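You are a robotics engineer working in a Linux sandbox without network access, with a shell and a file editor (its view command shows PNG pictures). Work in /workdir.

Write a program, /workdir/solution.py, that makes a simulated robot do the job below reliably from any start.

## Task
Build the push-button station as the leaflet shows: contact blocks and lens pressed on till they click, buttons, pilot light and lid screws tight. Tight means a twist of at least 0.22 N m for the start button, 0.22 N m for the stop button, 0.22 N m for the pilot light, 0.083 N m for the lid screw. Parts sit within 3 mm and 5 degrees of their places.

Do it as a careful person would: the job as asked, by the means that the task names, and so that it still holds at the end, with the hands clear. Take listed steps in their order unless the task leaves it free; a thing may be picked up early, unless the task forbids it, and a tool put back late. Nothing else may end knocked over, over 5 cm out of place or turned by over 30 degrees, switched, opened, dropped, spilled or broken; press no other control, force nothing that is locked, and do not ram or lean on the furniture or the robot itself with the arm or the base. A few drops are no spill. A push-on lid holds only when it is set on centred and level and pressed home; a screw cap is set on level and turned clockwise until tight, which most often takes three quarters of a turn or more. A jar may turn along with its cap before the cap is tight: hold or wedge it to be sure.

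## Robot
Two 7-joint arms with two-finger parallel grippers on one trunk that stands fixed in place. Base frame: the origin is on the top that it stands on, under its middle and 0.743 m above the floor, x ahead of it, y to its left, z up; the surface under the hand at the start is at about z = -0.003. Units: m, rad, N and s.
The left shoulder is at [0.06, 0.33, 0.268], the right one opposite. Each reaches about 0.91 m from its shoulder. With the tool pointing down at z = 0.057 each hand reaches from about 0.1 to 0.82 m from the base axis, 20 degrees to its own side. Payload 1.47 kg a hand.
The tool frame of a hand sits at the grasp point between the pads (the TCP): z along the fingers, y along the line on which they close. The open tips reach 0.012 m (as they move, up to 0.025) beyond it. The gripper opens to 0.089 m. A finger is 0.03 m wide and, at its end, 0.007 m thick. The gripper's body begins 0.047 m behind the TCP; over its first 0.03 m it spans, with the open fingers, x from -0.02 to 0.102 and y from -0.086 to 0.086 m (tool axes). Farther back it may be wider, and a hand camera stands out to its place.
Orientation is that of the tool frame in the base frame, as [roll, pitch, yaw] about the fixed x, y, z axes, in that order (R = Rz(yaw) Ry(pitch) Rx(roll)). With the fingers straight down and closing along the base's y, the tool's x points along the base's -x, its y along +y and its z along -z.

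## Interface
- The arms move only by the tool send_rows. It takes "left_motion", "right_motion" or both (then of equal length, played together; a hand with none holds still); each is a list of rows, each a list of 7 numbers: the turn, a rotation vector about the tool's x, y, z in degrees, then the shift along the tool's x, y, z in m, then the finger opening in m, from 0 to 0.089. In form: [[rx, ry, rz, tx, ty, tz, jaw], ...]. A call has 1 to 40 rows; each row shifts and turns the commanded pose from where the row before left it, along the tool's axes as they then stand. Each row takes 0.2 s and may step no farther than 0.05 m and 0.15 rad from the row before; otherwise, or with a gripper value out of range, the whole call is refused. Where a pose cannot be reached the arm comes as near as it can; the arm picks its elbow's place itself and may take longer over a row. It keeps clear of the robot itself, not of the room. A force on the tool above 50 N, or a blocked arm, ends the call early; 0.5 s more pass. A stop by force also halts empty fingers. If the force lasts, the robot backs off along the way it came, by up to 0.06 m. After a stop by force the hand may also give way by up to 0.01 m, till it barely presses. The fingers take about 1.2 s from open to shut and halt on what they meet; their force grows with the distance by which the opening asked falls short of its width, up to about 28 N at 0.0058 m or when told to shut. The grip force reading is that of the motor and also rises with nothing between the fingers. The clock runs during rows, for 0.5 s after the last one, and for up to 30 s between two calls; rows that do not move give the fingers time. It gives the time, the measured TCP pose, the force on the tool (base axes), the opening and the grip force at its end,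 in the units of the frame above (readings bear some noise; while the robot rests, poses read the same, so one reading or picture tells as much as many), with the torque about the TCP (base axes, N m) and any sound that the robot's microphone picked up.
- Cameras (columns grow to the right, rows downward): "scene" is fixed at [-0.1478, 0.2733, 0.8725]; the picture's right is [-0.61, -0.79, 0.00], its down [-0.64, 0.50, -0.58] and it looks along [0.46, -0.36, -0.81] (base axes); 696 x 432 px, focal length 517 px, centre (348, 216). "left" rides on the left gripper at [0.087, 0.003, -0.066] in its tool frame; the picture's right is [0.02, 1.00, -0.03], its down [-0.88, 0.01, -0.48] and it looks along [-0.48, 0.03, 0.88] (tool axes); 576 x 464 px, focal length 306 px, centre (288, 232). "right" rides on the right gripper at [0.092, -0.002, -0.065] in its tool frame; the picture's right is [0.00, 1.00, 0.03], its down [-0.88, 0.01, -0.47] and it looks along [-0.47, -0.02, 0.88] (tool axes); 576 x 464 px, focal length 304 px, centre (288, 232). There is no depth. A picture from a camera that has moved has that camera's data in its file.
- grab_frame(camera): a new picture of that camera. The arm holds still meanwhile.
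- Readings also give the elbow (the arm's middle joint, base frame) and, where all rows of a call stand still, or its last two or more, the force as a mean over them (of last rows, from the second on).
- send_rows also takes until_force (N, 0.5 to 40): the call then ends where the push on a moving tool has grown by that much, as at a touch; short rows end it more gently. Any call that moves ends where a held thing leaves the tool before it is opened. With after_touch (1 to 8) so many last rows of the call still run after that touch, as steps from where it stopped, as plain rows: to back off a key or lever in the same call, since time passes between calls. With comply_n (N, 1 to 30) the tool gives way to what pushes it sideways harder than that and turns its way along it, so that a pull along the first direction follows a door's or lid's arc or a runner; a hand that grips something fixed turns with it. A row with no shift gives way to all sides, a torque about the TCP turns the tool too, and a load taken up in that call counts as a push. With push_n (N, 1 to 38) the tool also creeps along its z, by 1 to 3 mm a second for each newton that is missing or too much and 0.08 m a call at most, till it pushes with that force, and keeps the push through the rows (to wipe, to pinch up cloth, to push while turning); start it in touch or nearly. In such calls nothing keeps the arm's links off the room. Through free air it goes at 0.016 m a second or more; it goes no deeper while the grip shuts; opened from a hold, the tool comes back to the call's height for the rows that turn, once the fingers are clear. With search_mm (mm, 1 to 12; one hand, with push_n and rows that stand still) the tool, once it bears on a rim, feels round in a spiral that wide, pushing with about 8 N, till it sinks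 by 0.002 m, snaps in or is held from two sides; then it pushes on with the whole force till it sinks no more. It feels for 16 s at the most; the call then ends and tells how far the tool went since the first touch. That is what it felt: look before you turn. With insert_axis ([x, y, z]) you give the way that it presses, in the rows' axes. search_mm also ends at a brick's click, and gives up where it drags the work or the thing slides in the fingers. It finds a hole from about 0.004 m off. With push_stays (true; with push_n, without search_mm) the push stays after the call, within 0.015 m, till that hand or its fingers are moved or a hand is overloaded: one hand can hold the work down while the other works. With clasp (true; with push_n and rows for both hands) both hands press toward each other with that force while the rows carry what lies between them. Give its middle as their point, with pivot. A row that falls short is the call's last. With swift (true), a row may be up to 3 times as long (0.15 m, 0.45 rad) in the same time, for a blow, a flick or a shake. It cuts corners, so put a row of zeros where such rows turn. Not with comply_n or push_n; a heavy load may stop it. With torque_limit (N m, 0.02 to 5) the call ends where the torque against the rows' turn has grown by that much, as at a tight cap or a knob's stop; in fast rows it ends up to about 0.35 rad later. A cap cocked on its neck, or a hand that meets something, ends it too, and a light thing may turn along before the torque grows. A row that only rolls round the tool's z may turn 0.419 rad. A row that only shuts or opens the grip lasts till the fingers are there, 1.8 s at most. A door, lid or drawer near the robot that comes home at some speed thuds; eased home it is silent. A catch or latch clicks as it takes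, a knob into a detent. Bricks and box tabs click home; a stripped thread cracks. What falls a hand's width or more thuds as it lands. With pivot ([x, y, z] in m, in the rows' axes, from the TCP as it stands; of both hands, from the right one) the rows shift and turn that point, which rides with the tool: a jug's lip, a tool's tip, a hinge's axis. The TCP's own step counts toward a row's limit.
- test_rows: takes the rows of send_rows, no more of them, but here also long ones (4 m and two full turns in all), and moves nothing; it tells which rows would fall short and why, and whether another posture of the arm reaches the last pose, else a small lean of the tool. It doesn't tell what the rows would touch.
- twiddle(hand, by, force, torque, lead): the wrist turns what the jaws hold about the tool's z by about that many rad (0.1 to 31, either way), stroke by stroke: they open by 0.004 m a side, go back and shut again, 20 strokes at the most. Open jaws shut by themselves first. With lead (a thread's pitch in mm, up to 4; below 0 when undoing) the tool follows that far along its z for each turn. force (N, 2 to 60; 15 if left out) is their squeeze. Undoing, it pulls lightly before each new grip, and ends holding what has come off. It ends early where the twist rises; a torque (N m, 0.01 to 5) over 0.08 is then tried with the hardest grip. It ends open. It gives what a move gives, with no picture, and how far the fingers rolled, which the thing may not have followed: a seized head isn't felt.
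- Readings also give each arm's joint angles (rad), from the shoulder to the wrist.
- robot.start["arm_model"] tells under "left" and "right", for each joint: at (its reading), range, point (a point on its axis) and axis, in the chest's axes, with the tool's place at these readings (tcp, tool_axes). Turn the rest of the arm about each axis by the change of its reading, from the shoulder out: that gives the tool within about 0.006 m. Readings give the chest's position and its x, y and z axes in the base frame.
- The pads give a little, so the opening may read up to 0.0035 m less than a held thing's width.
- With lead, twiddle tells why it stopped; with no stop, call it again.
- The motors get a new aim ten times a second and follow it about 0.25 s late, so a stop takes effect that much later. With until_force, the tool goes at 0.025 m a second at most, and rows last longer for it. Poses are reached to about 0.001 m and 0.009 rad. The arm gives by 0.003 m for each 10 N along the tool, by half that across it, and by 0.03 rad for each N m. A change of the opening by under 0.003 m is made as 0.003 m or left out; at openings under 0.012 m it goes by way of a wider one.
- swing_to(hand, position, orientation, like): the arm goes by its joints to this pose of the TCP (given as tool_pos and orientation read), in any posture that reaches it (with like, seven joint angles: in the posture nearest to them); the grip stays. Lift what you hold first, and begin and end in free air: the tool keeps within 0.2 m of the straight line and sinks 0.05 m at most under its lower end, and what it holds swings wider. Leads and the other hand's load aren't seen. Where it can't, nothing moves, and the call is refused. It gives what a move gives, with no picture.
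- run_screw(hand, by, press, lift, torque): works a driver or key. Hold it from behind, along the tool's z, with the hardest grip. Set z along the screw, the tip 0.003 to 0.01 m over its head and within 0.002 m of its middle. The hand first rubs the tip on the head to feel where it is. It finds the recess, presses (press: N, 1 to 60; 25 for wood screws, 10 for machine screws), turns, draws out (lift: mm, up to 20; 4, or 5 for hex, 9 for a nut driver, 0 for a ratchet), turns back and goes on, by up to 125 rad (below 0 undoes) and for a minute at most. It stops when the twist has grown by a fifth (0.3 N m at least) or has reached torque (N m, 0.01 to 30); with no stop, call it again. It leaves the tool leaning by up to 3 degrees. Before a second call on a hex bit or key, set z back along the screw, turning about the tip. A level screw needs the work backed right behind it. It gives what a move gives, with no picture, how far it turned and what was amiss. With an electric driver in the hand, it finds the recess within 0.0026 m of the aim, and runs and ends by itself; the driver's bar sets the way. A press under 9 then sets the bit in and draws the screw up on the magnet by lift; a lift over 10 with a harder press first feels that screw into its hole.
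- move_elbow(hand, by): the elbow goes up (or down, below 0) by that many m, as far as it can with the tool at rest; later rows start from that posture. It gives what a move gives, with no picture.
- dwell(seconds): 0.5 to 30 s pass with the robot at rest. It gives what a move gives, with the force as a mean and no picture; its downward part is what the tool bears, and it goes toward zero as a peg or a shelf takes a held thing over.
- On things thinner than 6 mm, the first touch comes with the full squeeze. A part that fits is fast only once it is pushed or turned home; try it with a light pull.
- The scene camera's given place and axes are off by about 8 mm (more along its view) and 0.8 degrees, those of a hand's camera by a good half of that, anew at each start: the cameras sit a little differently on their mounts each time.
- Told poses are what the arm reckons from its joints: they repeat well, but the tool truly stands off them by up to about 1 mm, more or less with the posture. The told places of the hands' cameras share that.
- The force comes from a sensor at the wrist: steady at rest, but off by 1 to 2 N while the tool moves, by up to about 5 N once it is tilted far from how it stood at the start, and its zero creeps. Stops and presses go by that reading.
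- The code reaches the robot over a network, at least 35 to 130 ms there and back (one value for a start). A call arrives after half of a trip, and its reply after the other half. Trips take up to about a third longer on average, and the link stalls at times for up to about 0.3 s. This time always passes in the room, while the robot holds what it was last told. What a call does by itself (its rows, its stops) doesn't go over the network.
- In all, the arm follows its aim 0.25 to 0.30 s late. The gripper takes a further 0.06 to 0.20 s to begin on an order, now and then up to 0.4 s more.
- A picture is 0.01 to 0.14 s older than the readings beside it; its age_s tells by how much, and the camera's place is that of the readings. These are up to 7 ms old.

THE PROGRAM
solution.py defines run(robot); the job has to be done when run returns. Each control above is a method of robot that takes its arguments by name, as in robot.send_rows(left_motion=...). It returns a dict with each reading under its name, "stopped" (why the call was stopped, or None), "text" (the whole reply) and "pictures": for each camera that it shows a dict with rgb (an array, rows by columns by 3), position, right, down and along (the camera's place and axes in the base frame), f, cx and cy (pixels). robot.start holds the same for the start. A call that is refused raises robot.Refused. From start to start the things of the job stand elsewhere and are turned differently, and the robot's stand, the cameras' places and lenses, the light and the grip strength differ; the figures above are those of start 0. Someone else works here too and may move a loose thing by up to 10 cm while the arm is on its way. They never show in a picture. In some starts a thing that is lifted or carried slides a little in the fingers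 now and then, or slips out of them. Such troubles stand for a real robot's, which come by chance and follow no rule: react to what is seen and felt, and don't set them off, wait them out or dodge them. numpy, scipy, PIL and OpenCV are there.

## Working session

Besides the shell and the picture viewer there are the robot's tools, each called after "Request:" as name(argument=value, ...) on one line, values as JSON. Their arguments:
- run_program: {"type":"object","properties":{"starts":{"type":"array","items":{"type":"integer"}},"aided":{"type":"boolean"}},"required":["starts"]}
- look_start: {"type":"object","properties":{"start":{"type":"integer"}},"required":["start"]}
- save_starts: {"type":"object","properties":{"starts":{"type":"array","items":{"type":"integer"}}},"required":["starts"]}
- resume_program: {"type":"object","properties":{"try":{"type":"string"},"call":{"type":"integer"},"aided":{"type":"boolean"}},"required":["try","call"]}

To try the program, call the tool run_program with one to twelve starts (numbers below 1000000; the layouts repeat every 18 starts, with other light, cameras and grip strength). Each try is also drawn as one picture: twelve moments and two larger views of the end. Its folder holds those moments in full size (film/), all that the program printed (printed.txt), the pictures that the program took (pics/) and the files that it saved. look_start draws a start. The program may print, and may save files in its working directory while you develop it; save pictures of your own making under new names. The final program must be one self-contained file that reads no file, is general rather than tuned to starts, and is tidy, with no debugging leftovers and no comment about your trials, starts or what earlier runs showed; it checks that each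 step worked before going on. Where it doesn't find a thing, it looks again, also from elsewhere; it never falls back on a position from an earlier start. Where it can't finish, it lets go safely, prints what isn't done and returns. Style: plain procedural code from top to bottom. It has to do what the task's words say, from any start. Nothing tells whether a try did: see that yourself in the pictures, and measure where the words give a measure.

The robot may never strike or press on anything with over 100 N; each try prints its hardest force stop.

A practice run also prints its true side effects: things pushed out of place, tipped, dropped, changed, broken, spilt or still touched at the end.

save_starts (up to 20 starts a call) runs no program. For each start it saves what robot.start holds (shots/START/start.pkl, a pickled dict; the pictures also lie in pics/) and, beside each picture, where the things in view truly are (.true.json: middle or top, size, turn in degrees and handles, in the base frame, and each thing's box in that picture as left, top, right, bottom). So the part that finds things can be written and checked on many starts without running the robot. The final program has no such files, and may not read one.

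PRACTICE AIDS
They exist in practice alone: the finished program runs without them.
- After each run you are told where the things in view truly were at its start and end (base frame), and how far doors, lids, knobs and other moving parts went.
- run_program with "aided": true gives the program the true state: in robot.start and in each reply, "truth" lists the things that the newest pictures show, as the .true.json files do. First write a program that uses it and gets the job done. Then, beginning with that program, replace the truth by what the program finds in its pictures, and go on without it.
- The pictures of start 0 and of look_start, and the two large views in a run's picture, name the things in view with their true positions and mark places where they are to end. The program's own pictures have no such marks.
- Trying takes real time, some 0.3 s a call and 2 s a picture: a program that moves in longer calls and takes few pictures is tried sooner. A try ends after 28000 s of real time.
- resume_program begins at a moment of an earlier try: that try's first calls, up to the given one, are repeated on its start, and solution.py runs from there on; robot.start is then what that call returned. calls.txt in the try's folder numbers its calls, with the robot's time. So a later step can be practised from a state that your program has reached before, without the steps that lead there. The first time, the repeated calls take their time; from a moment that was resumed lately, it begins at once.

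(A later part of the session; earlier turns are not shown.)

```bash
cd /workdir && ls && wc -l src/*.py && cat dev/hooks_log.py && cat dev/hooks_task.py && cat mk.sh
```

```text
dev
lg.sh
lq.sh
mk.sh
old
pics
runs
shots
solution.py
src
start0
v
   204 src/p1_geom.py
   109 src/p2_parts.py
   268 src/p3_vision.py
   324 src/p4_motion.py
   446 src/p5_survey.py
   298 src/p6_handle.py
   429 src/p7_task.py
  2078 total

import pickle, time
_LOG=globals().get('_LOG') or open('log.txt','w')
def log(*a): print(*a,file=_LOG,flush=True)
_T0=time.time(); _command=command; _N=[0]
def command(control, **kw):
    t=time.time(); _N[0]+=1
    try: r=_command(control, **kw)
    except S['robot'].Refused as e:
        log(_N[0],control,'REFUSED',e); raise
    except RuntimeError as e:
        r=S['last']; log(_N[0],control,'LOST',r['stopped'],r.get('heard'),[(mm(r[h+'_tool_pos']),r[h+'_width']) for h in HANDS]); raise
    h=kw.get('hand') or ('left' if 'left_motion' in kw else 'right')
    opt={k:(np.round(v,3).tolist() if not isinstance(v,str) else v) for k,v in kw.items() if 'motion' not in k and k not in('hand','like','orientation')}
    extra=[l for l in r['text'].split('\n') if not l.startswith(('clock','left_','right_','chest','left joints allow','right joints allow'))]
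    extra=[l.replace('the force on the tool changed by as much as was asked','TOUCH').replace("; the commanded pose now lies on the row's line, as far along as the tool got",'') for l in extra]
    log(_N[0],'%.1f/%.0f'%(r['clock'],time.time()-_T0),control,h[0],len(kw.get(h+'_motion',[])),opt,np.round(np.array(r[h+'_tool_pos'])*1000,1).tolist(),'F',r[h+'_force'],'T',r[h+'_wrist_torque'],'w',r[h+'_width'],'g',r[h+'_grasp_force'],'q',np.round(r[h+'_joint angles'],1).tolist(),*extra)
    return r
_snap=snap
def snap(hand):
    _N[0]+=1
    r = S["robot"].grab_frame(camera=hand); picture=r["pictures"][hand]
    if 'truth' in r: pickle.dump(r['truth'],open('t%04d.pkl'%_N[0],'wb')); _TR[:]=r['truth']
    args=(picture, hand, tool(hand), float(reading(hand, "width")))
    pickle.dump(args,open('v%04d.pkl'%_N[0],'wb')); log(_N[0],'snap',hand,'%.0f'%(time.time()-_T0))
    return make_view(*args)

import sys as _sys
class _P(pickle.Pickler):
    def persistent_id(self,o):
        if isinstance(o,dict):
            for k,v in S['shapes'].items():
                if v is o: return k
class _U(pickle.Unpickler):
    def persistent_load(self,k): return S['shapes'][k]
def checkpoint(name):
    import gzip
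    d={k:v for k,v in S.items() if k not in ('robot','shapes','last')}
    d['N']=_N[0]; d['last']={k:v for k,v in S['last'].items() if k!='pictures'}
    with gzip.open('ck_%s.gz'%name,'wb',1) as f: _P(f).dump(d)
    log('CHECKPOINT',_N[0])
def restore(robot,path):
    import gzip
    S['shapes']=S.get('shapes') or kit_shapes(); d=_U(gzip.open(path,'rb')).load(); _N[0]=d.pop('N'); S.pop('stand',None); S.update(d); S['robot']=robot; S['aim']={}
    if robot: S['last']={**S['last'],**robot.start}
def mm(v): return np.round(np.asarray(v)*1000,1).tolist()
def show_parts():
    log('scale',S['scale'],'table',S['table'],'wall',heading(S['wall'][0]),S['wall'][1],{h:mm(S['mount'][h]) for h in HANDS})
    for p in S['parts']: log(' ',p['kind'],None if p['t'] is None else (mm(middle(p)),round(heading(p['R'][:,1])-90),round(angle_between(p['R'][:,2],EZ)),round(p.get('mark',0),2)))
def note(*a): log('   #',*a)
_TR=[]
def truth(name): return [(t['centre'],t['yaw'],t['tilt']) for t in _TR if name in t['name']]

def _wrap(name,before=None,after=None):
    f=globals()[name]
    def g(*a,**k):
        st=before(*a,**k) if before else None; t=time.process_time()
        r=f(*a,**k)
        if after: after(r,st,time.process_time()-t,*a,**k)
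        return r
    g.__name__=name; globals()[name]=g
def _deg(R): return np.degrees(rotvec(R)).round(1).tolist()
_print=print
def print(*a): _print('[%d]'%_N[0],*a); log('!!',*a)
_wrap('convincing',after=lambda r,st,t,fit: r or note('UNCONVINCING',fit['kind'],round(fit['mark'],2)))
_wrap('refit',lambda p,v:dict(p),lambda r,st,t,p,v:note('refit',p['kind'],mm(p['t']-st['t']),_deg(p['R']@st['R'].T)[2],round(p['mark'],2)))
_wrap('fit_in_hand',lambda h,p,v:dict(p),lambda r,st,t,h,p,v:note('inhand',p['kind'],mm((middle(p)-middle(st))@tool(h)[1]),_deg(p['in hand'][1]@st['in hand'][1].T),round(judge(p,[v]),2)))
_wrap('next_carry',after=lambda r,st,t,p,*a:note('plancpu %.1f'%t))
_wrap('take',lambda p,pl,*a:note('take',p['kind'],round(pl[0],2),*([pl[1],mm(middle(p)),'grip',mm(pl[2]['p']),'w',mm(pl[2]['width']),'lean',round(angle_between(grip_pose(p,pl[2])[1][:,2],-EZ)),round(angle_between(grip_pose(pl[3],pl[2])[1][:,2],-EZ)),'to',pl[3].get('yaw',mm(pl[3]['t']))] if pl[1] else [])))
_wrap('over_seat',after=lambda r,st,t,p,b=None:note('over',p['kind'],r.round(1).tolist(),'seen' if b else ''))
def _sw(r,st,t,p,v): note('sits',p['kind'],bool(r),len(v),round(judge(refine(seat_pose(p,0 if p['kind']!='screw' else 4),v,(2*MM,2*MM,MM,.02,.02,.03),in_sight_of(p)),v,in_sight_of(p)),2))
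_wrap('sits_well',after=_sw)
_wrap('inspect',after=lambda r,st,t,k,pl,*a:note('inspect',k,mm(pl),round(r['mark'],2),*([mm(middle(r)),r['R'][2].round(2).tolist()] if 't' in r else []),'cpu %.1f'%t))
_wrap('brace',after=lambda r,st,t,j:note('brace',S['brace']['hand'],mm(S['brace']['p']),round(S['brace']['cost'],2),r,'cpu %.1f'%t))
_wrap('wring',after=lambda r,st,t,*a:note('wring',round(r,3)))
_wrap('survey',after=lambda *a:(show_parts(),pickle.dump(S['robot'].start,open('start.pkl','wb'))))
def _att(action,*a):
    if action.__name__!='calibrate': checkpoint(str(_N[0]))
    log('==',action.__name__,a[0]['kind'] if a and isinstance(a[0],dict) else '','cpu %.0f'%time.process_time())
_wrap('attempt',_att)
#!/bin/bash
cd /workdir; cat src/p[1-9]*.py dev/hooks_log.py dev/hooks_task.py "$@" > solution.py; python -m pyflakes solution.py 2>/dev/null | head; python -c "import ast;ast.parse(open('solution.py').read())"
```

```bash
cd /workdir && cat src/p1_geom.py src/p2_parts.py
```

```text
"""Builds the push-button station of the leaflet with two arms and their hand cameras."""
import cv2
import numpy as np
from scipy.spatial.transform import Rotation

MM = 0.001
EX, EY, EZ = np.eye(3)
HANDS = ("left", "right")
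COLOURS = ("table", "red", "green", "blue", "white", "black", "yellow", "amber", "wood", "metal", "bright", "any")
HUES = {"red": (-35, 25, 0.4), "amber": (-80, -36, 0.45), "yellow": (-100, -66, 0.5), "green": (-175, -115, 0.35),
        "blue": (90, 150, 0.3), "wood": (-90, -20, 0.25)}
OPEN = 0.089
CELL, MAP_CORNER, MAP_SIZE = 0.002, np.array([-0.15, -0.9]), (640, 900)
LAYERS = np.r_[0:0.06:0.005, 0.06:0.32:0.015]
ON_TABLE = (0.01, 0.01, 0.0003, 0.003, 0.003, 0.3)
LOOSE = (0.01, 0.01, 0.01, 0.2, 0.2, 0.3)

# The leaflet's steps: each part with its seat in the base's frame, in mm.
STEPS = ([(f"{colour} block", 26 * k - 65, 4, 3.6) for k, colour in enumerate("green green red red white blue".split())],
         [("black grommet", -98.5, -9, 7), ("white grommet", 98.5, -9, 7)],
         [("lid", 0, 0, 24.1)],
         [("green plate", -52, 4, 58), ("red plate", 0, 4, 58), ("white plate", 52, 4, 58)],
         [("start button", -52, 4, 48.7), ("pilot button", 52, 4, 48.7), ("stop button", 0, 4, 48.7)],
         [("screw", -90, 19, 44), ("screw", 90, 19, 44)],
         [("lens", 52, 4, 73.9)])
# Per family, in mm over the seat: where a part first meets the station, where it rests once it is in, and
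# the highest rest that still counts as in; then how far up the part the fingertips stay, and its symmetry.
FITS = {"block": (7.4, 4, 5.9, 22, 180), "grommet": (17, 0, 2.5, 11, 180), "lid": (31, 0, 2.3, 10, 360),
        "plate": (2.5, 0, 1.5, 0.9, 360), "button": (13.3, 5.3, 8.5, 16, 30), "screw": (14, 10.5, 11.5, 7, 15),
        "lens": (8, 4, 6, 2, 30)}
S = {}


def need(condition, complaint):
    if not condition:
        raise RuntimeError(complaint)


# ---------------------------------------------------------------- geometry

def unit(v):
    v = np.asarray(v, float)
    return v / (np.linalg.norm(v, axis=-1, keepdims=True) + 1e-12)


def norm(v):
    return np.linalg.norm(v, axis=-1)


def vec(x, y, z):
    return np.array([x, y, z], float)


def spin(vector):
    return Rotation.from_rotvec(vector).as_matrix()


def turn(axis, degrees):
    return spin(unit(axis) * np.radians(degrees))


def rotvec(R):
    return Rotation.from_matrix(R).as_rotvec()


def angle_between(a, b):
    return np.degrees(np.arccos(np.clip(unit(a) @ unit(b), -1, 1)))


def heading(v):
    return np.degrees(np.arctan2(v[1], v[0]))


def pointing_down(azimuth, lean=0.0):
    """Tool axes with the camera's side toward the azimuth; a positive lean raises the camera."""
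    return turn(EZ, azimuth) @ np.diag([1.0, -1.0, -1.0]) @ turn(EY, lean)


def lattice(axes, spans, step):
    ticks = [np.arange(-(span // step), span // step + 1) * step for span in spans]
    return np.stack(np.meshgrid(*ticks), -1).reshape(-1, len(spans)) @ np.array(axes)


# ---------------------------------------------------------------- shapes, in mm
# A piece has convex solids (planes), edge samples and skin samples. An edge sample holds its
# point, its tangent, the normals of the two faces that meet there and a flag for edges seen
# only as an outline. A skin sample holds its point, its normal and its colour.

def edge_line(a, b, n1, n2, smooth=0, gap=1.5):
    a, b = np.asarray(a, float), np.asarray(b, float)
    count = int(np.clip(round(norm(b - a) / gap), 2, 50))
    at = (np.arange(count)[:, None] + 0.5) / count
    return np.hstack([a + at * (b - a), np.tile(np.r_[unit(b - a), n1, n2, smooth], (count, 1))])


def spread(low, high, gap=3.5):
    count = int(np.ceil(abs(high - low) / gap))
    return low + (high - low) * (np.arange(count) + 0.5) / max(count, 1)


def box(x0, x1, y0, y1, z0, z1, colour="any", fillet=0.0):
    ends = np.array([sorted((x0, x1)), sorted((y0, y1)), sorted((z0, z1))], float)
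    axes = np.eye(3)
    planes = [np.r_[axes[i] * (2 * k - 1), ends[i, k] * (2 * k - 1) - 0.3 * fillet] for i in range(3) for k in (0, 1)]
    edges, skin = [], []
    for i in range(3):
        j, k = (i + 1) % 3, (i + 2) % 3
        face = np.stack(np.meshgrid(spread(*ends[j]), spread(*ends[k])), -1).reshape(-1, 2) @ axes[[j, k]]
        for u in (0, 1):
            tail = np.r_[axes[i] * (2 * u - 1), COLOURS.index(colour)]
            skin.append(np.c_[face + axes[i] * ends[i, u], np.tile(tail, (len(face), 1))])
        for u, v in ((0, 0), (0, 1), (1, 0), (1, 1)):
            n1, n2 = axes[j] * (2 * u - 1), axes[k] * (2 * v - 1)
            corner = axes[j] * ends[j, u] + axes[k] * ends[k, v] - fillet * (n1 + n2)
            a, b = corner + axes[i] * (ends[i, 0] + fillet), corner + axes[i] * (ends[i, 1] - fillet)
            fan = [n1 * np.cos(w) + n2 * np.sin(w) for w in np.linspace(0, np.pi / 2, 4 if fillet else 2)]
            for m1, m2 in zip(fan, fan[1:]):
                edges.append(edge_line(a + fillet * unit(m1 + m2), b + fillet * unit(m1 + m2), m1, m2, fillet > 0))
    return [np.array(planes)], np.vstack(edges), np.vstack(skin)


def ring(radius, centre, normal=EZ):
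    """A circle drawn on a flat face, such as the rim of a hole."""
    u = unit(np.cross(normal, EY if abs(normal[1]) < 0.5 else EX))
    v = np.cross(normal, u)
    a = np.linspace(0, 2 * np.pi, 16 if radius < 5 else 48, endpoint=False)[:, None]
    out, along = np.cos(a) * u + np.sin(a) * v, np.cos(a) * v - np.sin(a) * u
    edges = np.hstack([centre + radius * out, along, np.tile(np.r_[normal, normal, 0], (len(a), 1))])
    return [], edges, np.zeros((0, 7))


def lathe(profile, colour="any", x=0.0, y=0.0, square=0.0, oval=0.0):
    """A turned body; the profile lists (radius, height) from the foot's rim to the top's rim."""
    path = np.array([(0, profile[0][1])] + list(profile) + [(0, profile[-1][1])], float)
    step = np.diff(path, axis=0)
    slope = unit(np.c_[step[:, 1], -step[:, 0]])
    count = 24 if path[:, 0].max() < 5 else 48
    a = np.linspace(0, 2 * np.pi, count, endpoint=False)
    out = np.c_[np.cos(a), np.sin(a), 0 * a] * (1 - square * np.cos(4 * a) + oval * np.cos(2 * a))[:, None]
    centre, along = vec(x, y, 0), unit(np.roll(out, -1, axis=0) - np.roll(out, 1, axis=0))
    normals = [np.cross(along, EZ) * n[0] + EZ * n[1] for n in slope]
    solids, edges, skin = [], [], []
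    for i, n in enumerate(normals):
        for share in spread(0, 1, 3 / norm(step[i])):
            r, z = path[i] + share * step[i]
            skin.append(np.c_[centre + out * r + EZ * z, n, 0 * a + COLOURS.index(colour)][::2 if r > 6 else 4])
        foot, top = (centre + out * r + EZ * z for r, z in path[i:i + 2])
        if i > 0:
            edges.append(np.c_[foot, along, normals[i - 1], n, 0 * a + (slope[i - 1] @ slope[i] > 0.75)])
        if step[i, 1] > 0:
            n1, n2 = (unit(n + np.roll(n, k, axis=0)) for k in (1, -1))
            edges += [edge_line(foot[k], top[k], n1[k], n2[k], 1) for k in range(count)]
            sides = np.c_[n, np.sum(n * foot, 1) - 0.02 * path[i, 0]][::count // 12]
            solids.append(np.vstack([sides, np.r_[EZ, path[i + 1, 1]], np.r_[-EZ, -path[i, 1]]]))
    return solids, np.vstack(edges), np.vstack(skin)


def join(pieces, spots=()):
    """Joins pieces into a shape in metres; spots of (centre, radius, colour) repaint its skin."""
    solids = [solid for piece in pieces for solid in piece[0]]
    edges, skin = (np.vstack([piece[k] for piece in pieces]) for k in (1, 2))
    shape = {"planes": np.vstack(solids) * [1, 1, 1, MM], "first": np.cumsum([0] + [len(s) for s in solids[:-1]])}
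    for a, b in ((6, 9), (9, 6)):
        edges = edges[~inside(shape, (edges[:, :3] + 0.1 * edges[:, a:a + 3] - 0.02 * edges[:, b:b + 3]) * MM)]
    skin = skin[~inside(shape, (skin[:, :3] + 0.5 * skin[:, 3:6]) * MM)]
    for centre, radius, colour in spots:
        skin[norm(skin[:, :3] - centre) < radius, 6] = COLOURS.index(colour)
    shape.update(P=edges[:, :3] * MM, T=edges[:, 3:6], A=edges[:, 6:9], B=edges[:, 9:12], smooth=edges[:, 12] > 0,
                 skin=skin[:, :3] * MM, normal=skin[:, 3:6], colour=skin[:, 6].astype(int))
    points = np.vstack([shape["P"], shape["skin"]])
    shape["cloud"] = points[np.unique(np.round(points / (1.5 * MM)), axis=0, return_index=True)[1]]
    shape["outline"] = np.vstack([points[::len(points) // 30], points[(points @ lattice(np.eye(3), [1] * 3, 1).T).argmax(0)]])
    shape["middle"] = (points.min(0) + points.max(0)) / 2
    return shape


def inside(shape, points, margin=0.0):
    height = points @ shape["planes"][:, :3].T - shape["planes"][:, 3]
    return (np.maximum.reduceat(height, shape["first"], axis=1) < margin).any(1)


def hidden(shape, points, eye, margin=-0.15 * MM):
    """Which points the shape hides from the eye; all in the shape's frame."""
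    normals = shape["planes"][:, :3].T
    room = shape["planes"][:, 3] + margin - points @ normals
    rate = (eye - points) @ normals
    rate[np.abs(rate) < 1e-9] = 1e-9
    t = room / rate
    enter = np.maximum.reduceat(np.where(rate < 0, t, 0), shape["first"], axis=1)
    leave = np.minimum.reduceat(np.where(rate > 0, t, 1), shape["first"], axis=1)
    return (leave > np.maximum(enter, 0)).any(1)


def to_world(body, points):
    return points * body.get("scale", S["scale"]) @ body["R"].T + body["t"]


def to_body(body, points):
    return (points - body["t"]) @ body["R"] / body.get("scale", S["scale"])


def middle(body):
    return to_world(body, body["shape"]["middle"])


# ---------------------------------------------------------------- the kit at scale 1
# Each part stands upright on its origin; +y is the back of the station.

def base_shape():
    pieces = [box(-100, 100, -29, 29, 0.5, 3.6, "black"), box(-100, 100, -29, -26.1, 3.6, 24, "black"),
              box(-100, 100, 26.1, 29, 3.6, 24, "black")]
    for k in (-1, 1):
        ends = (k * 100, k * 97.1)
        pieces += [box(*ends, -26.1, -18.2, 3.6, 24, "black"), box(*ends, 0.2, 26.1, 3.6, 24, "black"),
                   box(*ends, -18.2, 0.2, 3.6, 8, "black"), box(k * 84, k * 96, 13, 25, 3.6, 55, "black"),
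                   ring(2, vec(k * 90, 19, 55)), box(k * 77.2, k * 87.1, -25.35, -23.2, 3.6, 28, "black")]
        pieces += [lathe([(1.4, 3.6), (1.4, 11)], "black", 26 * i - 65, 4 + k * 11) for i in range(6)]
    return join(pieces)


def lid_shape(foot=0.0, below=()):
    top = foot + 33.9
    pieces = [box(-100, 100, -29.1, 29.1, foot, top, "yellow", 2), *below] + [ring(2.5, vec(x, 19, top)) for x in (-90, 90)]
    for x in (-52, 0, 52):
        pieces += [lathe([(12.9, top), (12.9, top + 2.5)], "yellow", x, 4), ring(10.9, vec(x, 4, top + 2.5))]
    holes = [(vec(x, 4, top + 2.5), 11.5, "any") for x in (-52, 0, 52)]
    return join(pieces, holes + [(vec(x, -29, foot + 17), 12, "any") for x in range(-50, 51, 10)])


def block_shape(colour):
    pieces = [box(-5.7, 5.7, -17.9, 17.9, 0, 33, colour), box(-2.8, 2.8, -2.8, 2.8, 33, 37, "black")]
    spots = []
    for k in (-1, 1):
        pieces += [ring(2, vec(0, k * 11, 0), -EZ), ring(3.2, vec(0, k * 11.6, 33))]
        spots += [(vec(0, k * 11, 0), 3, "any"), (vec(0, k * 11.6, 33), 4.5, "any"), (vec(0, k * 19.5, 25), 6, "any")]
    return join(pieces, spots)


def grommet_shape(colour):
    return join([box(k * 2.05, k * 6.85, -11.75, 11.75, 0, 17.3, colour, 0.4) for k in (1, -1)]
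                + [box(-2.05, 2.05, -8.7, 8.7, 1, 17)])


def plate_shape(colour):
    bars = [box(*sides, 0, 4)[0][0] for sides in ((-18, -12, -12, 12), (12, 18, -12, 12), (-18, 18, 12, 16.8), (-18, 18, -31.2, -12))]
    return join([(bars, *box(-18, 18, -31.2, 16.8, 0, 4, colour)[1:]), ring(13.1, 4 * EZ)],
                [(4 * EZ, 14, "any"), (4 * EZ, 9, "table")] + [(vec(x, -24, 4), 5.5, "any") for x in range(-12, 13, 4)])


def button_shape(collar, *head):
    return join([lathe([(10.4, 0), (10.4, 13.9)], "black"), lathe([(15.4, 13.9), (15.4, 25.2)], collar), *head])


def driver_shape():
    handle = [([(7.2, 99.8), (12.5, 106.5), (12.7, 110.6), (12.3, 126)], "red"),
              ([(12.3, 126), (15.6, 143.4), (16.3, 161.8), (16.3, 187.4)], "black"),
              ([(16.3, 187.4), (16, 196.6), (12.7, 201.7), (7.2, 204), (0.5, 205)], "red")]
    return join([lathe([(0.6, 0), (3, 6), (3, 99.8)])] + [lathe(*piece, square=0.04, oval=0.03) for piece in handle])


def kit_shapes():
    shapes = {"base": base_shape(), "lid": lid_shape(), "driver": driver_shape(),
              "box": lid_shape(24.1, [box(-100, 100, -29, 29, 0.5, 24, "black")]),
              "start button": button_shape("metal", lathe([(11.9, 25.2), (11.9, 30.1), (9.5, 31.8)], "green")),
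              "pilot button": button_shape("black", lathe([(8, 25.2), (8, 32), (7.5, 33)], "white")),
              "stop button": button_shape("metal", lathe([(12, 25.2), (12, 31.8)], "black"),
                                          lathe([(19, 31.8), (19, 40.8), (13.6, 45.1), (1, 47.6)], "red")),
              "lens": join([lathe([(12, 0), (12, 11), (9.1, 13.2), (1, 15)], "amber")]),
              "screw": join([lathe([(1.5, 0), (2.2, 1), (2.2, 14)], "metal"),
                             lathe([(4.6, 14), (4.6, 16.6), (3, 17.6)], "metal")])}
    shapes.update({f"{colour} block": block_shape(colour) for colour in ("green", "red", "white", "blue")})
    shapes.update({f"{colour} plate": plate_shape(colour) for colour in ("green", "red", "white")})
    shapes.update({f"{colour} grommet": grommet_shape(colour) for colour in ("black", "white")})
    return shapes


def grip_faces(kind, up):
    """Where the pads may bear: the closing axis, the width, and the face's half length, foot and top."""
    flats = {"base": [(EY, 58, 30, 2, 24)], "lid": [(EY, 58.2, 30, 2, 32)],
             "block": [(EX, 11.4, 17.9, 0, 33), (EY, 35.8, 5.7, 0, 33)],
             "grommet": [(EX, 14, 11, 1, 17), (EY, 23.8, 6, 1, 17)], "plate": [(EX, 36, 20, 0, 4), (EY, 48, 17, 0, 4)]}
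    rounds = {"stop button": (38, 2, 31.8, 40.8), "button": (30.8, 2, 13.9, 25.2), "lens": (24, 2, 0, 11),
              "screw": (9.3, 1.5, 14, 16.6), "driver": (30.5, 4, 146, 190)}
    if family(kind) in flats:
        return flats[family(kind)]
    axes = [turn(EZ, k)[:, 0] for k in range(0, 180, 15)] if abs(up[2]) > 0.9 else [unit(np.cross(EZ, up))]
    return [(axis, *(rounds.get(kind) or rounds[family(kind)])) for axis in axes]


def is_round(kind):
    return family(kind) in ("button", "lens", "screw", "driver")


def resting_ways(kind):
    """The turns from upright in which a part can lie on the table, the likeliest first."""
    flat, side, over = turn(EY, 90), turn(EX, 90), turn(EY, 180)
    ways = {"block": [flat, np.eye(3), side], "screw": [turn(EY, 80)], "stop button": [turn(EY, 80), np.eye(3), over],
            "button": [np.eye(3), flat, over], "grommet": [np.eye(3), flat, side], "plate": [np.eye(3), over],
            "lens": [np.eye(3), flat, over], "driver": [flat]}
    return ways.get(kind) or ways.get(family(kind), [np.eye(3)])


def family(kind):
    return kind.split()[-1]


def resting(kind, R, place):
    """A body of this kind with these axes that lies on the table with its middle over the place."""
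    body = {"kind": kind, "shape": S["shapes"][kind], "R": R, "t": np.zeros(3)}
    foot = 0 if R[2, 2] > 0.999 else to_world(body, body["shape"]["cloud"])[:, 2].min()
    body["t"] = vec(*(place[:2] - middle(body)[:2]), S["table"] - foot)
    return body
```

```bash
cd /workdir && cat src/p3_vision.py
```

```text
# ---------------------------------------------------------------- pictures

def pad_tip(jaw):
    """How far the pads reach beyond the tool point; the fingers swing on links."""
    return -0.0361 + np.sqrt(0.0602 ** 2 - (min(jaw, OPEN) / 2 - 0.007) ** 2)


def finger_solids(jaw):
    w, t = jaw / MM / 2, pad_tip(jaw) / MM
    return join([box(-16.5, 16.5, k * (w - 0.6), k * (w + 8), t - 45, t + 1.5) for k in (1, -1)]
                + [box(-9, 9, k * w, k * (w + 15), t - 45, t - 13) for k in (1, -1)]
                + [box(-19, 19, k * (w - 3), k * (w + 32), t - 90, t - 36) for k in (1, -1)])


def finger_body(view):
    """The sharp edges of the fingers that stand in a hand's picture."""
    w, t = view["jaw"] / MM / 2, pad_tip(view["jaw"]) / MM
    solids, edges = [], []
    for k in (1, -1):
        out, pad = k * EY, k * (w + 0.12)
        edges += [edge_line((-11, pad, t), (11, pad, t), -out, EZ, gap=0.6),
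                  edge_line((-14.6, pad, t - 35), (-14.6, pad, t - 3), -out, -EX, gap=1),
                  edge_line((14.6, pad, t - 35), (14.6, pad, t - 3), -out, EX, gap=2),
                  edge_line((15.7, k * (w + 7.05), t - 13), (15.7, k * (w + 7.05), t - 1.5), out, EX, gap=0.5),
                  edge_line((15.7, k * (w + 2.17), t - 35), (15.7, k * (w + 2.17), t - 2), -out, EX, gap=2),
                  edge_line((15.7, k * (w + 3.2), t - 0.9), (15.7, k * (w + 6.2), t - 0.9), EZ, EX, gap=0.3)]
        solids += box(-14, 14, k * (w + 0.5), k * (w + 6.5), t - 45, t - 0.8)[0]
    shape = join([(solids, np.vstack(edges), np.zeros((0, 7)))])
    return {"kind": "fingers", "shape": shape, "R": view["R"], "t": view["p"], "scale": 1.0}


def make_view(picture, hand, pose, jaw):
    """A hand's picture with its camera and the fingers that stand in it."""
    axes = spin(rotvec(np.array([picture["right"], picture["down"], picture["along"]]).T))
    view = {"rgb": np.ascontiguousarray(picture["rgb"], np.uint8), "hand": hand, "jaw": jaw, "p": pose[0], "R": pose[1],
            "f": picture["f"], "mid": np.array([picture["cx"], picture["cy"]]) - 0.5,
            "told": (np.array(picture["position"], float), axes), "fingers": finger_solids(jaw)}
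    view["soft"] = cv2.GaussianBlur(view["rgb"].astype(np.float32), (0, 0), 0.6)
    set_mount(view, S["mount"][hand])
    return view


def set_mount(view, error):
    place, axes = view["told"]
    view["c"], view["C"] = place + axes @ error[:3], axes @ spin(error[3:])


def project(view, points):
    local = (points - view["c"]) @ view["C"]
    return local[..., :2] / np.maximum(local[..., 2:], 1e-3) * view["f"] + view["mid"]


def sample(image, pixels, mode=cv2.INTER_LINEAR):
    """The image at these pixels; any number of them in any arrangement."""
    flat = pixels.reshape(-1, 2).astype(np.float32)
    grid = np.resize(flat, (len(flat) // 1024 + 1, 1024, 2))
    values = cv2.remap(image, grid, None, mode, borderMode=cv2.BORDER_REPLICATE)
    return values.reshape((-1,) + image.shape[2:])[:len(flat)].reshape(pixels.shape[:-1] + image.shape[2:])


def in_picture(view, points, border=5):
    pixels = project(view, points)
    return ((pixels > border) & (pixels < np.array(view["rgb"].shape[1::-1]) - 1 - border)).all(-1)


def unblocked(view, points, others=()):
    """Which points lie in the picture and behind neither the fingers nor the other bodies."""
    seen = in_picture(view, points)
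    seen &= ~hidden(view["fingers"], (points - view["p"]) @ view["R"], (view["c"] - view["p"]) @ view["R"])
    for other in others:
        seen &= ~hidden(other["shape"], to_body(other, points), to_body(other, view["c"]), 0.3 * MM)
    return seen


def tones(view):
    """Per pixel: red over green, blue over green and brightness, as logarithms."""
    light = np.log(cv2.GaussianBlur(view["soft"], (0, 0), 0.6) + 6)
    return np.dstack([light[..., 0] - light[..., 1], light[..., 2] - light[..., 1], light.mean(2)])


def bit(colour):
    return 1 << COLOURS.index(colour)


def paint(view):
    """Per pixel, one bit for each colour that it could be; the bare table serves as the standard."""
    if "paint" in view:
        return view["paint"]
    tone = tones(view) - np.r_[S["tint"][view["hand"]], 0].astype(np.float32)
    off_table = norm(tone[..., :2])
    tone[..., 2] -= np.median(tone[..., 2][off_table < max(0.06, np.percentile(off_table, 3))])
    a, b, light = tone[..., 0] - 0.15, tone[..., 1] - 0.04, tone[..., 2]
    strength, hue = np.hypot(a, b), np.degrees(np.arctan2(b, a))
    table = (off_table < 0.075) & (light > -0.9) & (light < 0.4)
    grey = view["soft"].mean(2)
    speck = np.abs(np.log((grey + 6) / (cv2.medianBlur(np.uint8(grey), 21) + 6.5))) > 0.11
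    rules = {"table": table, "any": strength >= 0, "white": (strength < 0.19) & (light > -0.55) & ~table,
             "black": (strength < 0.2) & (light < -0.2) & ~table | (light < -1.1),
             "metal": np.where(table, speck, strength < 0.2), "bright": (strength < 0.19) & (light > 0.15) & ~table}
    for colour, (low, high, least) in HUES.items():
        rules[colour] = (hue > low) & (hue < high) & (strength > least)
    view["paint"] = sum(mask.astype(np.uint16) * bit(colour) for colour, mask in rules.items()) * beside_fingers(view)
    return view["paint"]


def beside_fingers(view):
    height, width = view["rgb"].shape[:2]
    pixels = np.dstack(np.meshgrid(np.arange(3, width, 6), np.arange(3, height, 6))).reshape(-1, 2)
    far = np.c_[(pixels - view["mid"]) / view["f"], np.ones(len(pixels))] @ view["C"].T * 0.3 + view["c"]
    covered = hidden(view["fingers"], (far - view["p"]) @ view["R"], (view["c"] - view["p"]) @ view["R"])
    return cv2.resize(np.uint8(~covered).reshape(-1, len(range(3, width, 6))), (width, height))


# ---------------------------------------------------------------- fitting shapes to pictures

def edge_samples(body, view, others=(), outline=False, most=1500):
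    """The body's edge samples that the camera sees: points, pixels and normals in the picture."""
    shape, eye = body["shape"], to_body(body, view["c"])
    ray = unit(eye - shape["P"])
    a, b = np.sum(ray * shape["A"], 1), np.sum(ray * shape["B"], 1)
    index = np.flatnonzero(np.where(shape["smooth"] | outline, a * b < 0, np.maximum(a, b) > 0.05))
    index = index[::len(index) // most + 1]
    index = index[~hidden(shape, shape["P"][index], eye)]
    points = to_world(body, shape["P"][index])
    seen = in_picture(view, points) if body["kind"] == "fingers" else unblocked(view, points, others)
    index, points = index[seen], points[seen]
    pixels = project(view, points)
    along = unit(project(view, points + 1e-4 * shape["T"][index] @ body["R"].T) - pixels)
    return points, pixels, along[:, ::-1] * [1, -1]


def skin_samples(body, view, others=(), most=300):
    """The body's coloured skin samples that the camera sees: points, colour bits and weights."""
    shape, eye = body["shape"], to_body(body, view["c"])
    facing = np.sum(unit(eye - shape["skin"]) * shape["normal"], 1)
    index = np.flatnonzero((facing > 0.3) & (shape["colour"] != COLOURS.index("any")))
    index = index[::len(index) // most + 1]
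    index = index[~hidden(shape, shape["skin"][index], eye)]
    index = index[unblocked(view, to_world(body, shape["skin"][index]), others)]
    colour = shape["colour"][index]
    weight = facing[index] / np.sqrt(np.bincount(colour, facing[index])[colour])
    return to_world(body, shape["skin"][index]), 1 << colour, weight / (weight.sum() + 1e-9)


def colour_scores(view, skin, shifts):
    """The share of the skin samples that meet their colour after each of the shifts."""
    points, bits, weight = skin
    return (sample(paint(view), project(view, points + shifts[:, None]), cv2.INTER_NEAREST) & bits > 0) @ weight


def edge_scores(view, points, normal, shifts, blur):
    """How well the edge samples meet the picture's edges, in place and direction, after each shift."""
    if blur not in view:
        soft = cv2.GaussianBlur(view["soft"], (0, 0), blur)
        gx, gy = (cv2.Sobel(soft, cv2.CV_32F, k, 1 - k) * (blur + 0.5) / 8 for k in (1, 0))
        field = np.dstack([np.sum(gx * gx - gy * gy, 2), np.sum(2 * gx * gy, 2)])
        strength = np.sqrt(norm(field))[..., None] + 1e-6
        view[blur] = field / (strength * (strength + 12))
    field = sample(view[blur], project(view, points + shifts[:, None]))
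    double = np.c_[normal[:, 0] ** 2 - normal[:, 1] ** 2, 2 * normal[:, 0] * normal[:, 1]]
    return np.maximum(np.sum(field * double, 2), -0.1).sum(1) / (len(points) + 3)


def edge_terms(body, view, reach, others=(), outline=False):
    """Per sample: its point, the offset (px) of the nearest edge, a weight, and d(offset)/d(point)."""
    points, pixels, normal = edge_samples(body, view, others, outline)
    steps = np.arange(-2 * reach - 2, 2 * reach + 3) * 0.5
    line = pixels[:, None] + steps[:, None] * normal[:, None]
    profile = sum(sample(view["soft"], line + k * normal[:, None, ::-1] * [1, -1]) for k in (-1, 0, 1)) / 3
    slope, steps = norm(profile[:, 2:] - profile[:, :-2]), steps[2:-2]
    peak = (slope[:, 1:-1] >= slope[:, 2:]) & (slope[:, 1:-1] > slope[:, :-2])
    merit = np.sqrt(slope[:, 1:-1]) * peak / (1 + (1.5 * steps / reach) ** 2)
    best, rows = merit.argmax(1), np.arange(len(points))
    a, b, c = (slope[rows, best + k] for k in range(3))
    offset = steps[best] + 0.25 * np.clip((a - c) / np.minimum(a - 2 * b + c, -1e-6), -1, 1)
    weight = np.clip((b - 2) / 10, 0, 1) * peak.any(1) / (1 + (offset / (0.2 * reach + 0.1)) ** 2)
    local = (points - view["c"]) @ view["C"]
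    rate = np.c_[normal, -np.sum(normal * local[:, :2], 1) / local[:, 2]] * (view["f"] / local[:, 2:]) @ view["C"].T
    return points, offset, weight, rate


def refine(body, views, freedom, others=(), frame=np.eye(3), reaches=(4, 3, 2, 2, 1)):
    """A copy of the body fitted to the views; freedom is its leeway along and about the frame's axes."""
    body, stiffness, total = dict(body), np.diag(2 / np.square(freedom)), np.zeros(6)
    for reach in reaches:
        hessian, gradient, centre = stiffness.copy(), -stiffness @ total, middle(body)
        for view in views:
            points, offset, weight, rate = edge_terms(body, view, reach, others)
            jacobian = np.c_[rate @ frame, np.cross(points - centre, rate) @ frame]
            hessian += jacobian.T @ (jacobian * weight[:, None])
            gradient += jacobian.T @ (weight * offset)
        step = np.linalg.solve(hessian, gradient)
        total += step
        change = spin(frame @ step[3:])
        body["t"], body["R"] = centre + frame @ step[:3] + change @ (body["t"] - centre), change @ body["R"]
    return body


def judge(body, views, others=()):
    """From 0 to 1: how well the body's edges and colours agree with the views."""
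    marks = [0.0]
    for view in views:
        weight = edge_terms(body, view, 3, others)[2]
        colour = colour_scores(view, skin_samples(body, view, others), np.zeros((1, 3)))[0]
        marks.append(weight.sum() / (len(weight) + 3) * colour)
    return sum(marks) / max(len(views), 1)


def surround(body, views, colour):
    """The share of a thin band round the body's outline that shows this colour."""
    shares = []
    for view in views:
        mask = np.zeros(view["rgb"].shape[:2], np.uint8)
        pixels = np.clip(project(view, to_world(body, body["shape"]["cloud"])), -999, 1999)
        cv2.fillConvexPoly(mask, cv2.convexHull(np.int32(pixels + 0.5)), 1)
        band = paint(view)[cv2.dilate(mask, disc(7)) > cv2.dilate(mask, disc(4))]
        shares.append(np.sum(band & bit(colour) > 0) / (np.sum(band > 0) + 1))
    return np.mean(shares)


def best_shift(body, views, shifts, blur, others=()):
    """The shift after which the body agrees best with the views, and how well."""
    score = np.zeros(len(shifts))
    for view in views:
        points, _, normal = edge_samples(body, view, others, most=120)
        colour = colour_scores(view, skin_samples(body, view, others, 80), shifts)
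        score += (edge_scores(view, points, normal, shifts, blur) + 0.3) * colour
    return shifts[score.argmax()], score.max()


def rough_mount(hand, views):
    """Finds the camera's true seat from where its own fingers stand in the pictures."""
    error = np.zeros(6)
    for span, step, blur in ((0.012, 0.001, 2.0), (0.0015, 0.0003, 1.0)):
        shifts = lattice(np.diag([1, 1, 1.6]), [span] * 3, step)
        score = 0
        for view in views:
            set_mount(view, error)
            points, _, normal = edge_samples(finger_body(view), view, most=200)
            score = score + edge_scores(view, points, normal, -shifts @ view["C"].T, blur)
        error[:3] += shifts[score.argmax()]
    S["mount"][hand] = error


def fine_mount(hand, views, bodies, reaches=(4, 4, 3, 3, 3, 2, 2, 2, 1, 1)):
    """Fits the camera's seat, the kit's scale and the poses of upright bodies to the hand's views."""
    size, views = 7 + 4 * len(bodies), [view for view in views if view["hand"] == hand]
    fingers = [finger_body(view) for view in views]
    for reach in reaches:
        hessian, gradient = np.diag([1e4] * 6 + [10.0] * (size - 6)), np.zeros(size)
        for view, own in zip(views, fingers):
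            for k, body in enumerate(bodies + [own]):
                points, offset, weight, rate = edge_terms(body, view, reach)
                jacobian = np.zeros((len(points), size))
                jacobian[:, :6] = -np.c_[rate @ view["C"], np.cross(points - view["c"], rate) @ view["C"]]
                if body is not own:
                    arm = points - body["t"]
                    jacobian[:, 6] = np.sum(rate * arm, 1) / S["scale"]
                    jacobian[:, 7 + 4 * k:11 + 4 * k] = np.c_[rate, np.cross(arm, rate)[:, 2]]
                hessian += jacobian.T @ (jacobian * weight[:, None])
                gradient += jacobian.T @ (weight * offset)
        step = np.linalg.solve(hessian, gradient)
        S["mount"][hand], S["scale"] = S["mount"][hand] + step[:6], S["scale"] + step[6]
        for body, change in zip(bodies, step[7:].reshape(-1, 4)):
            body["t"], body["R"] = body["t"] + change[:3], spin(EZ * change[3]) @ body["R"]
        for view in views:
            set_mount(view, S["mount"][hand])
```

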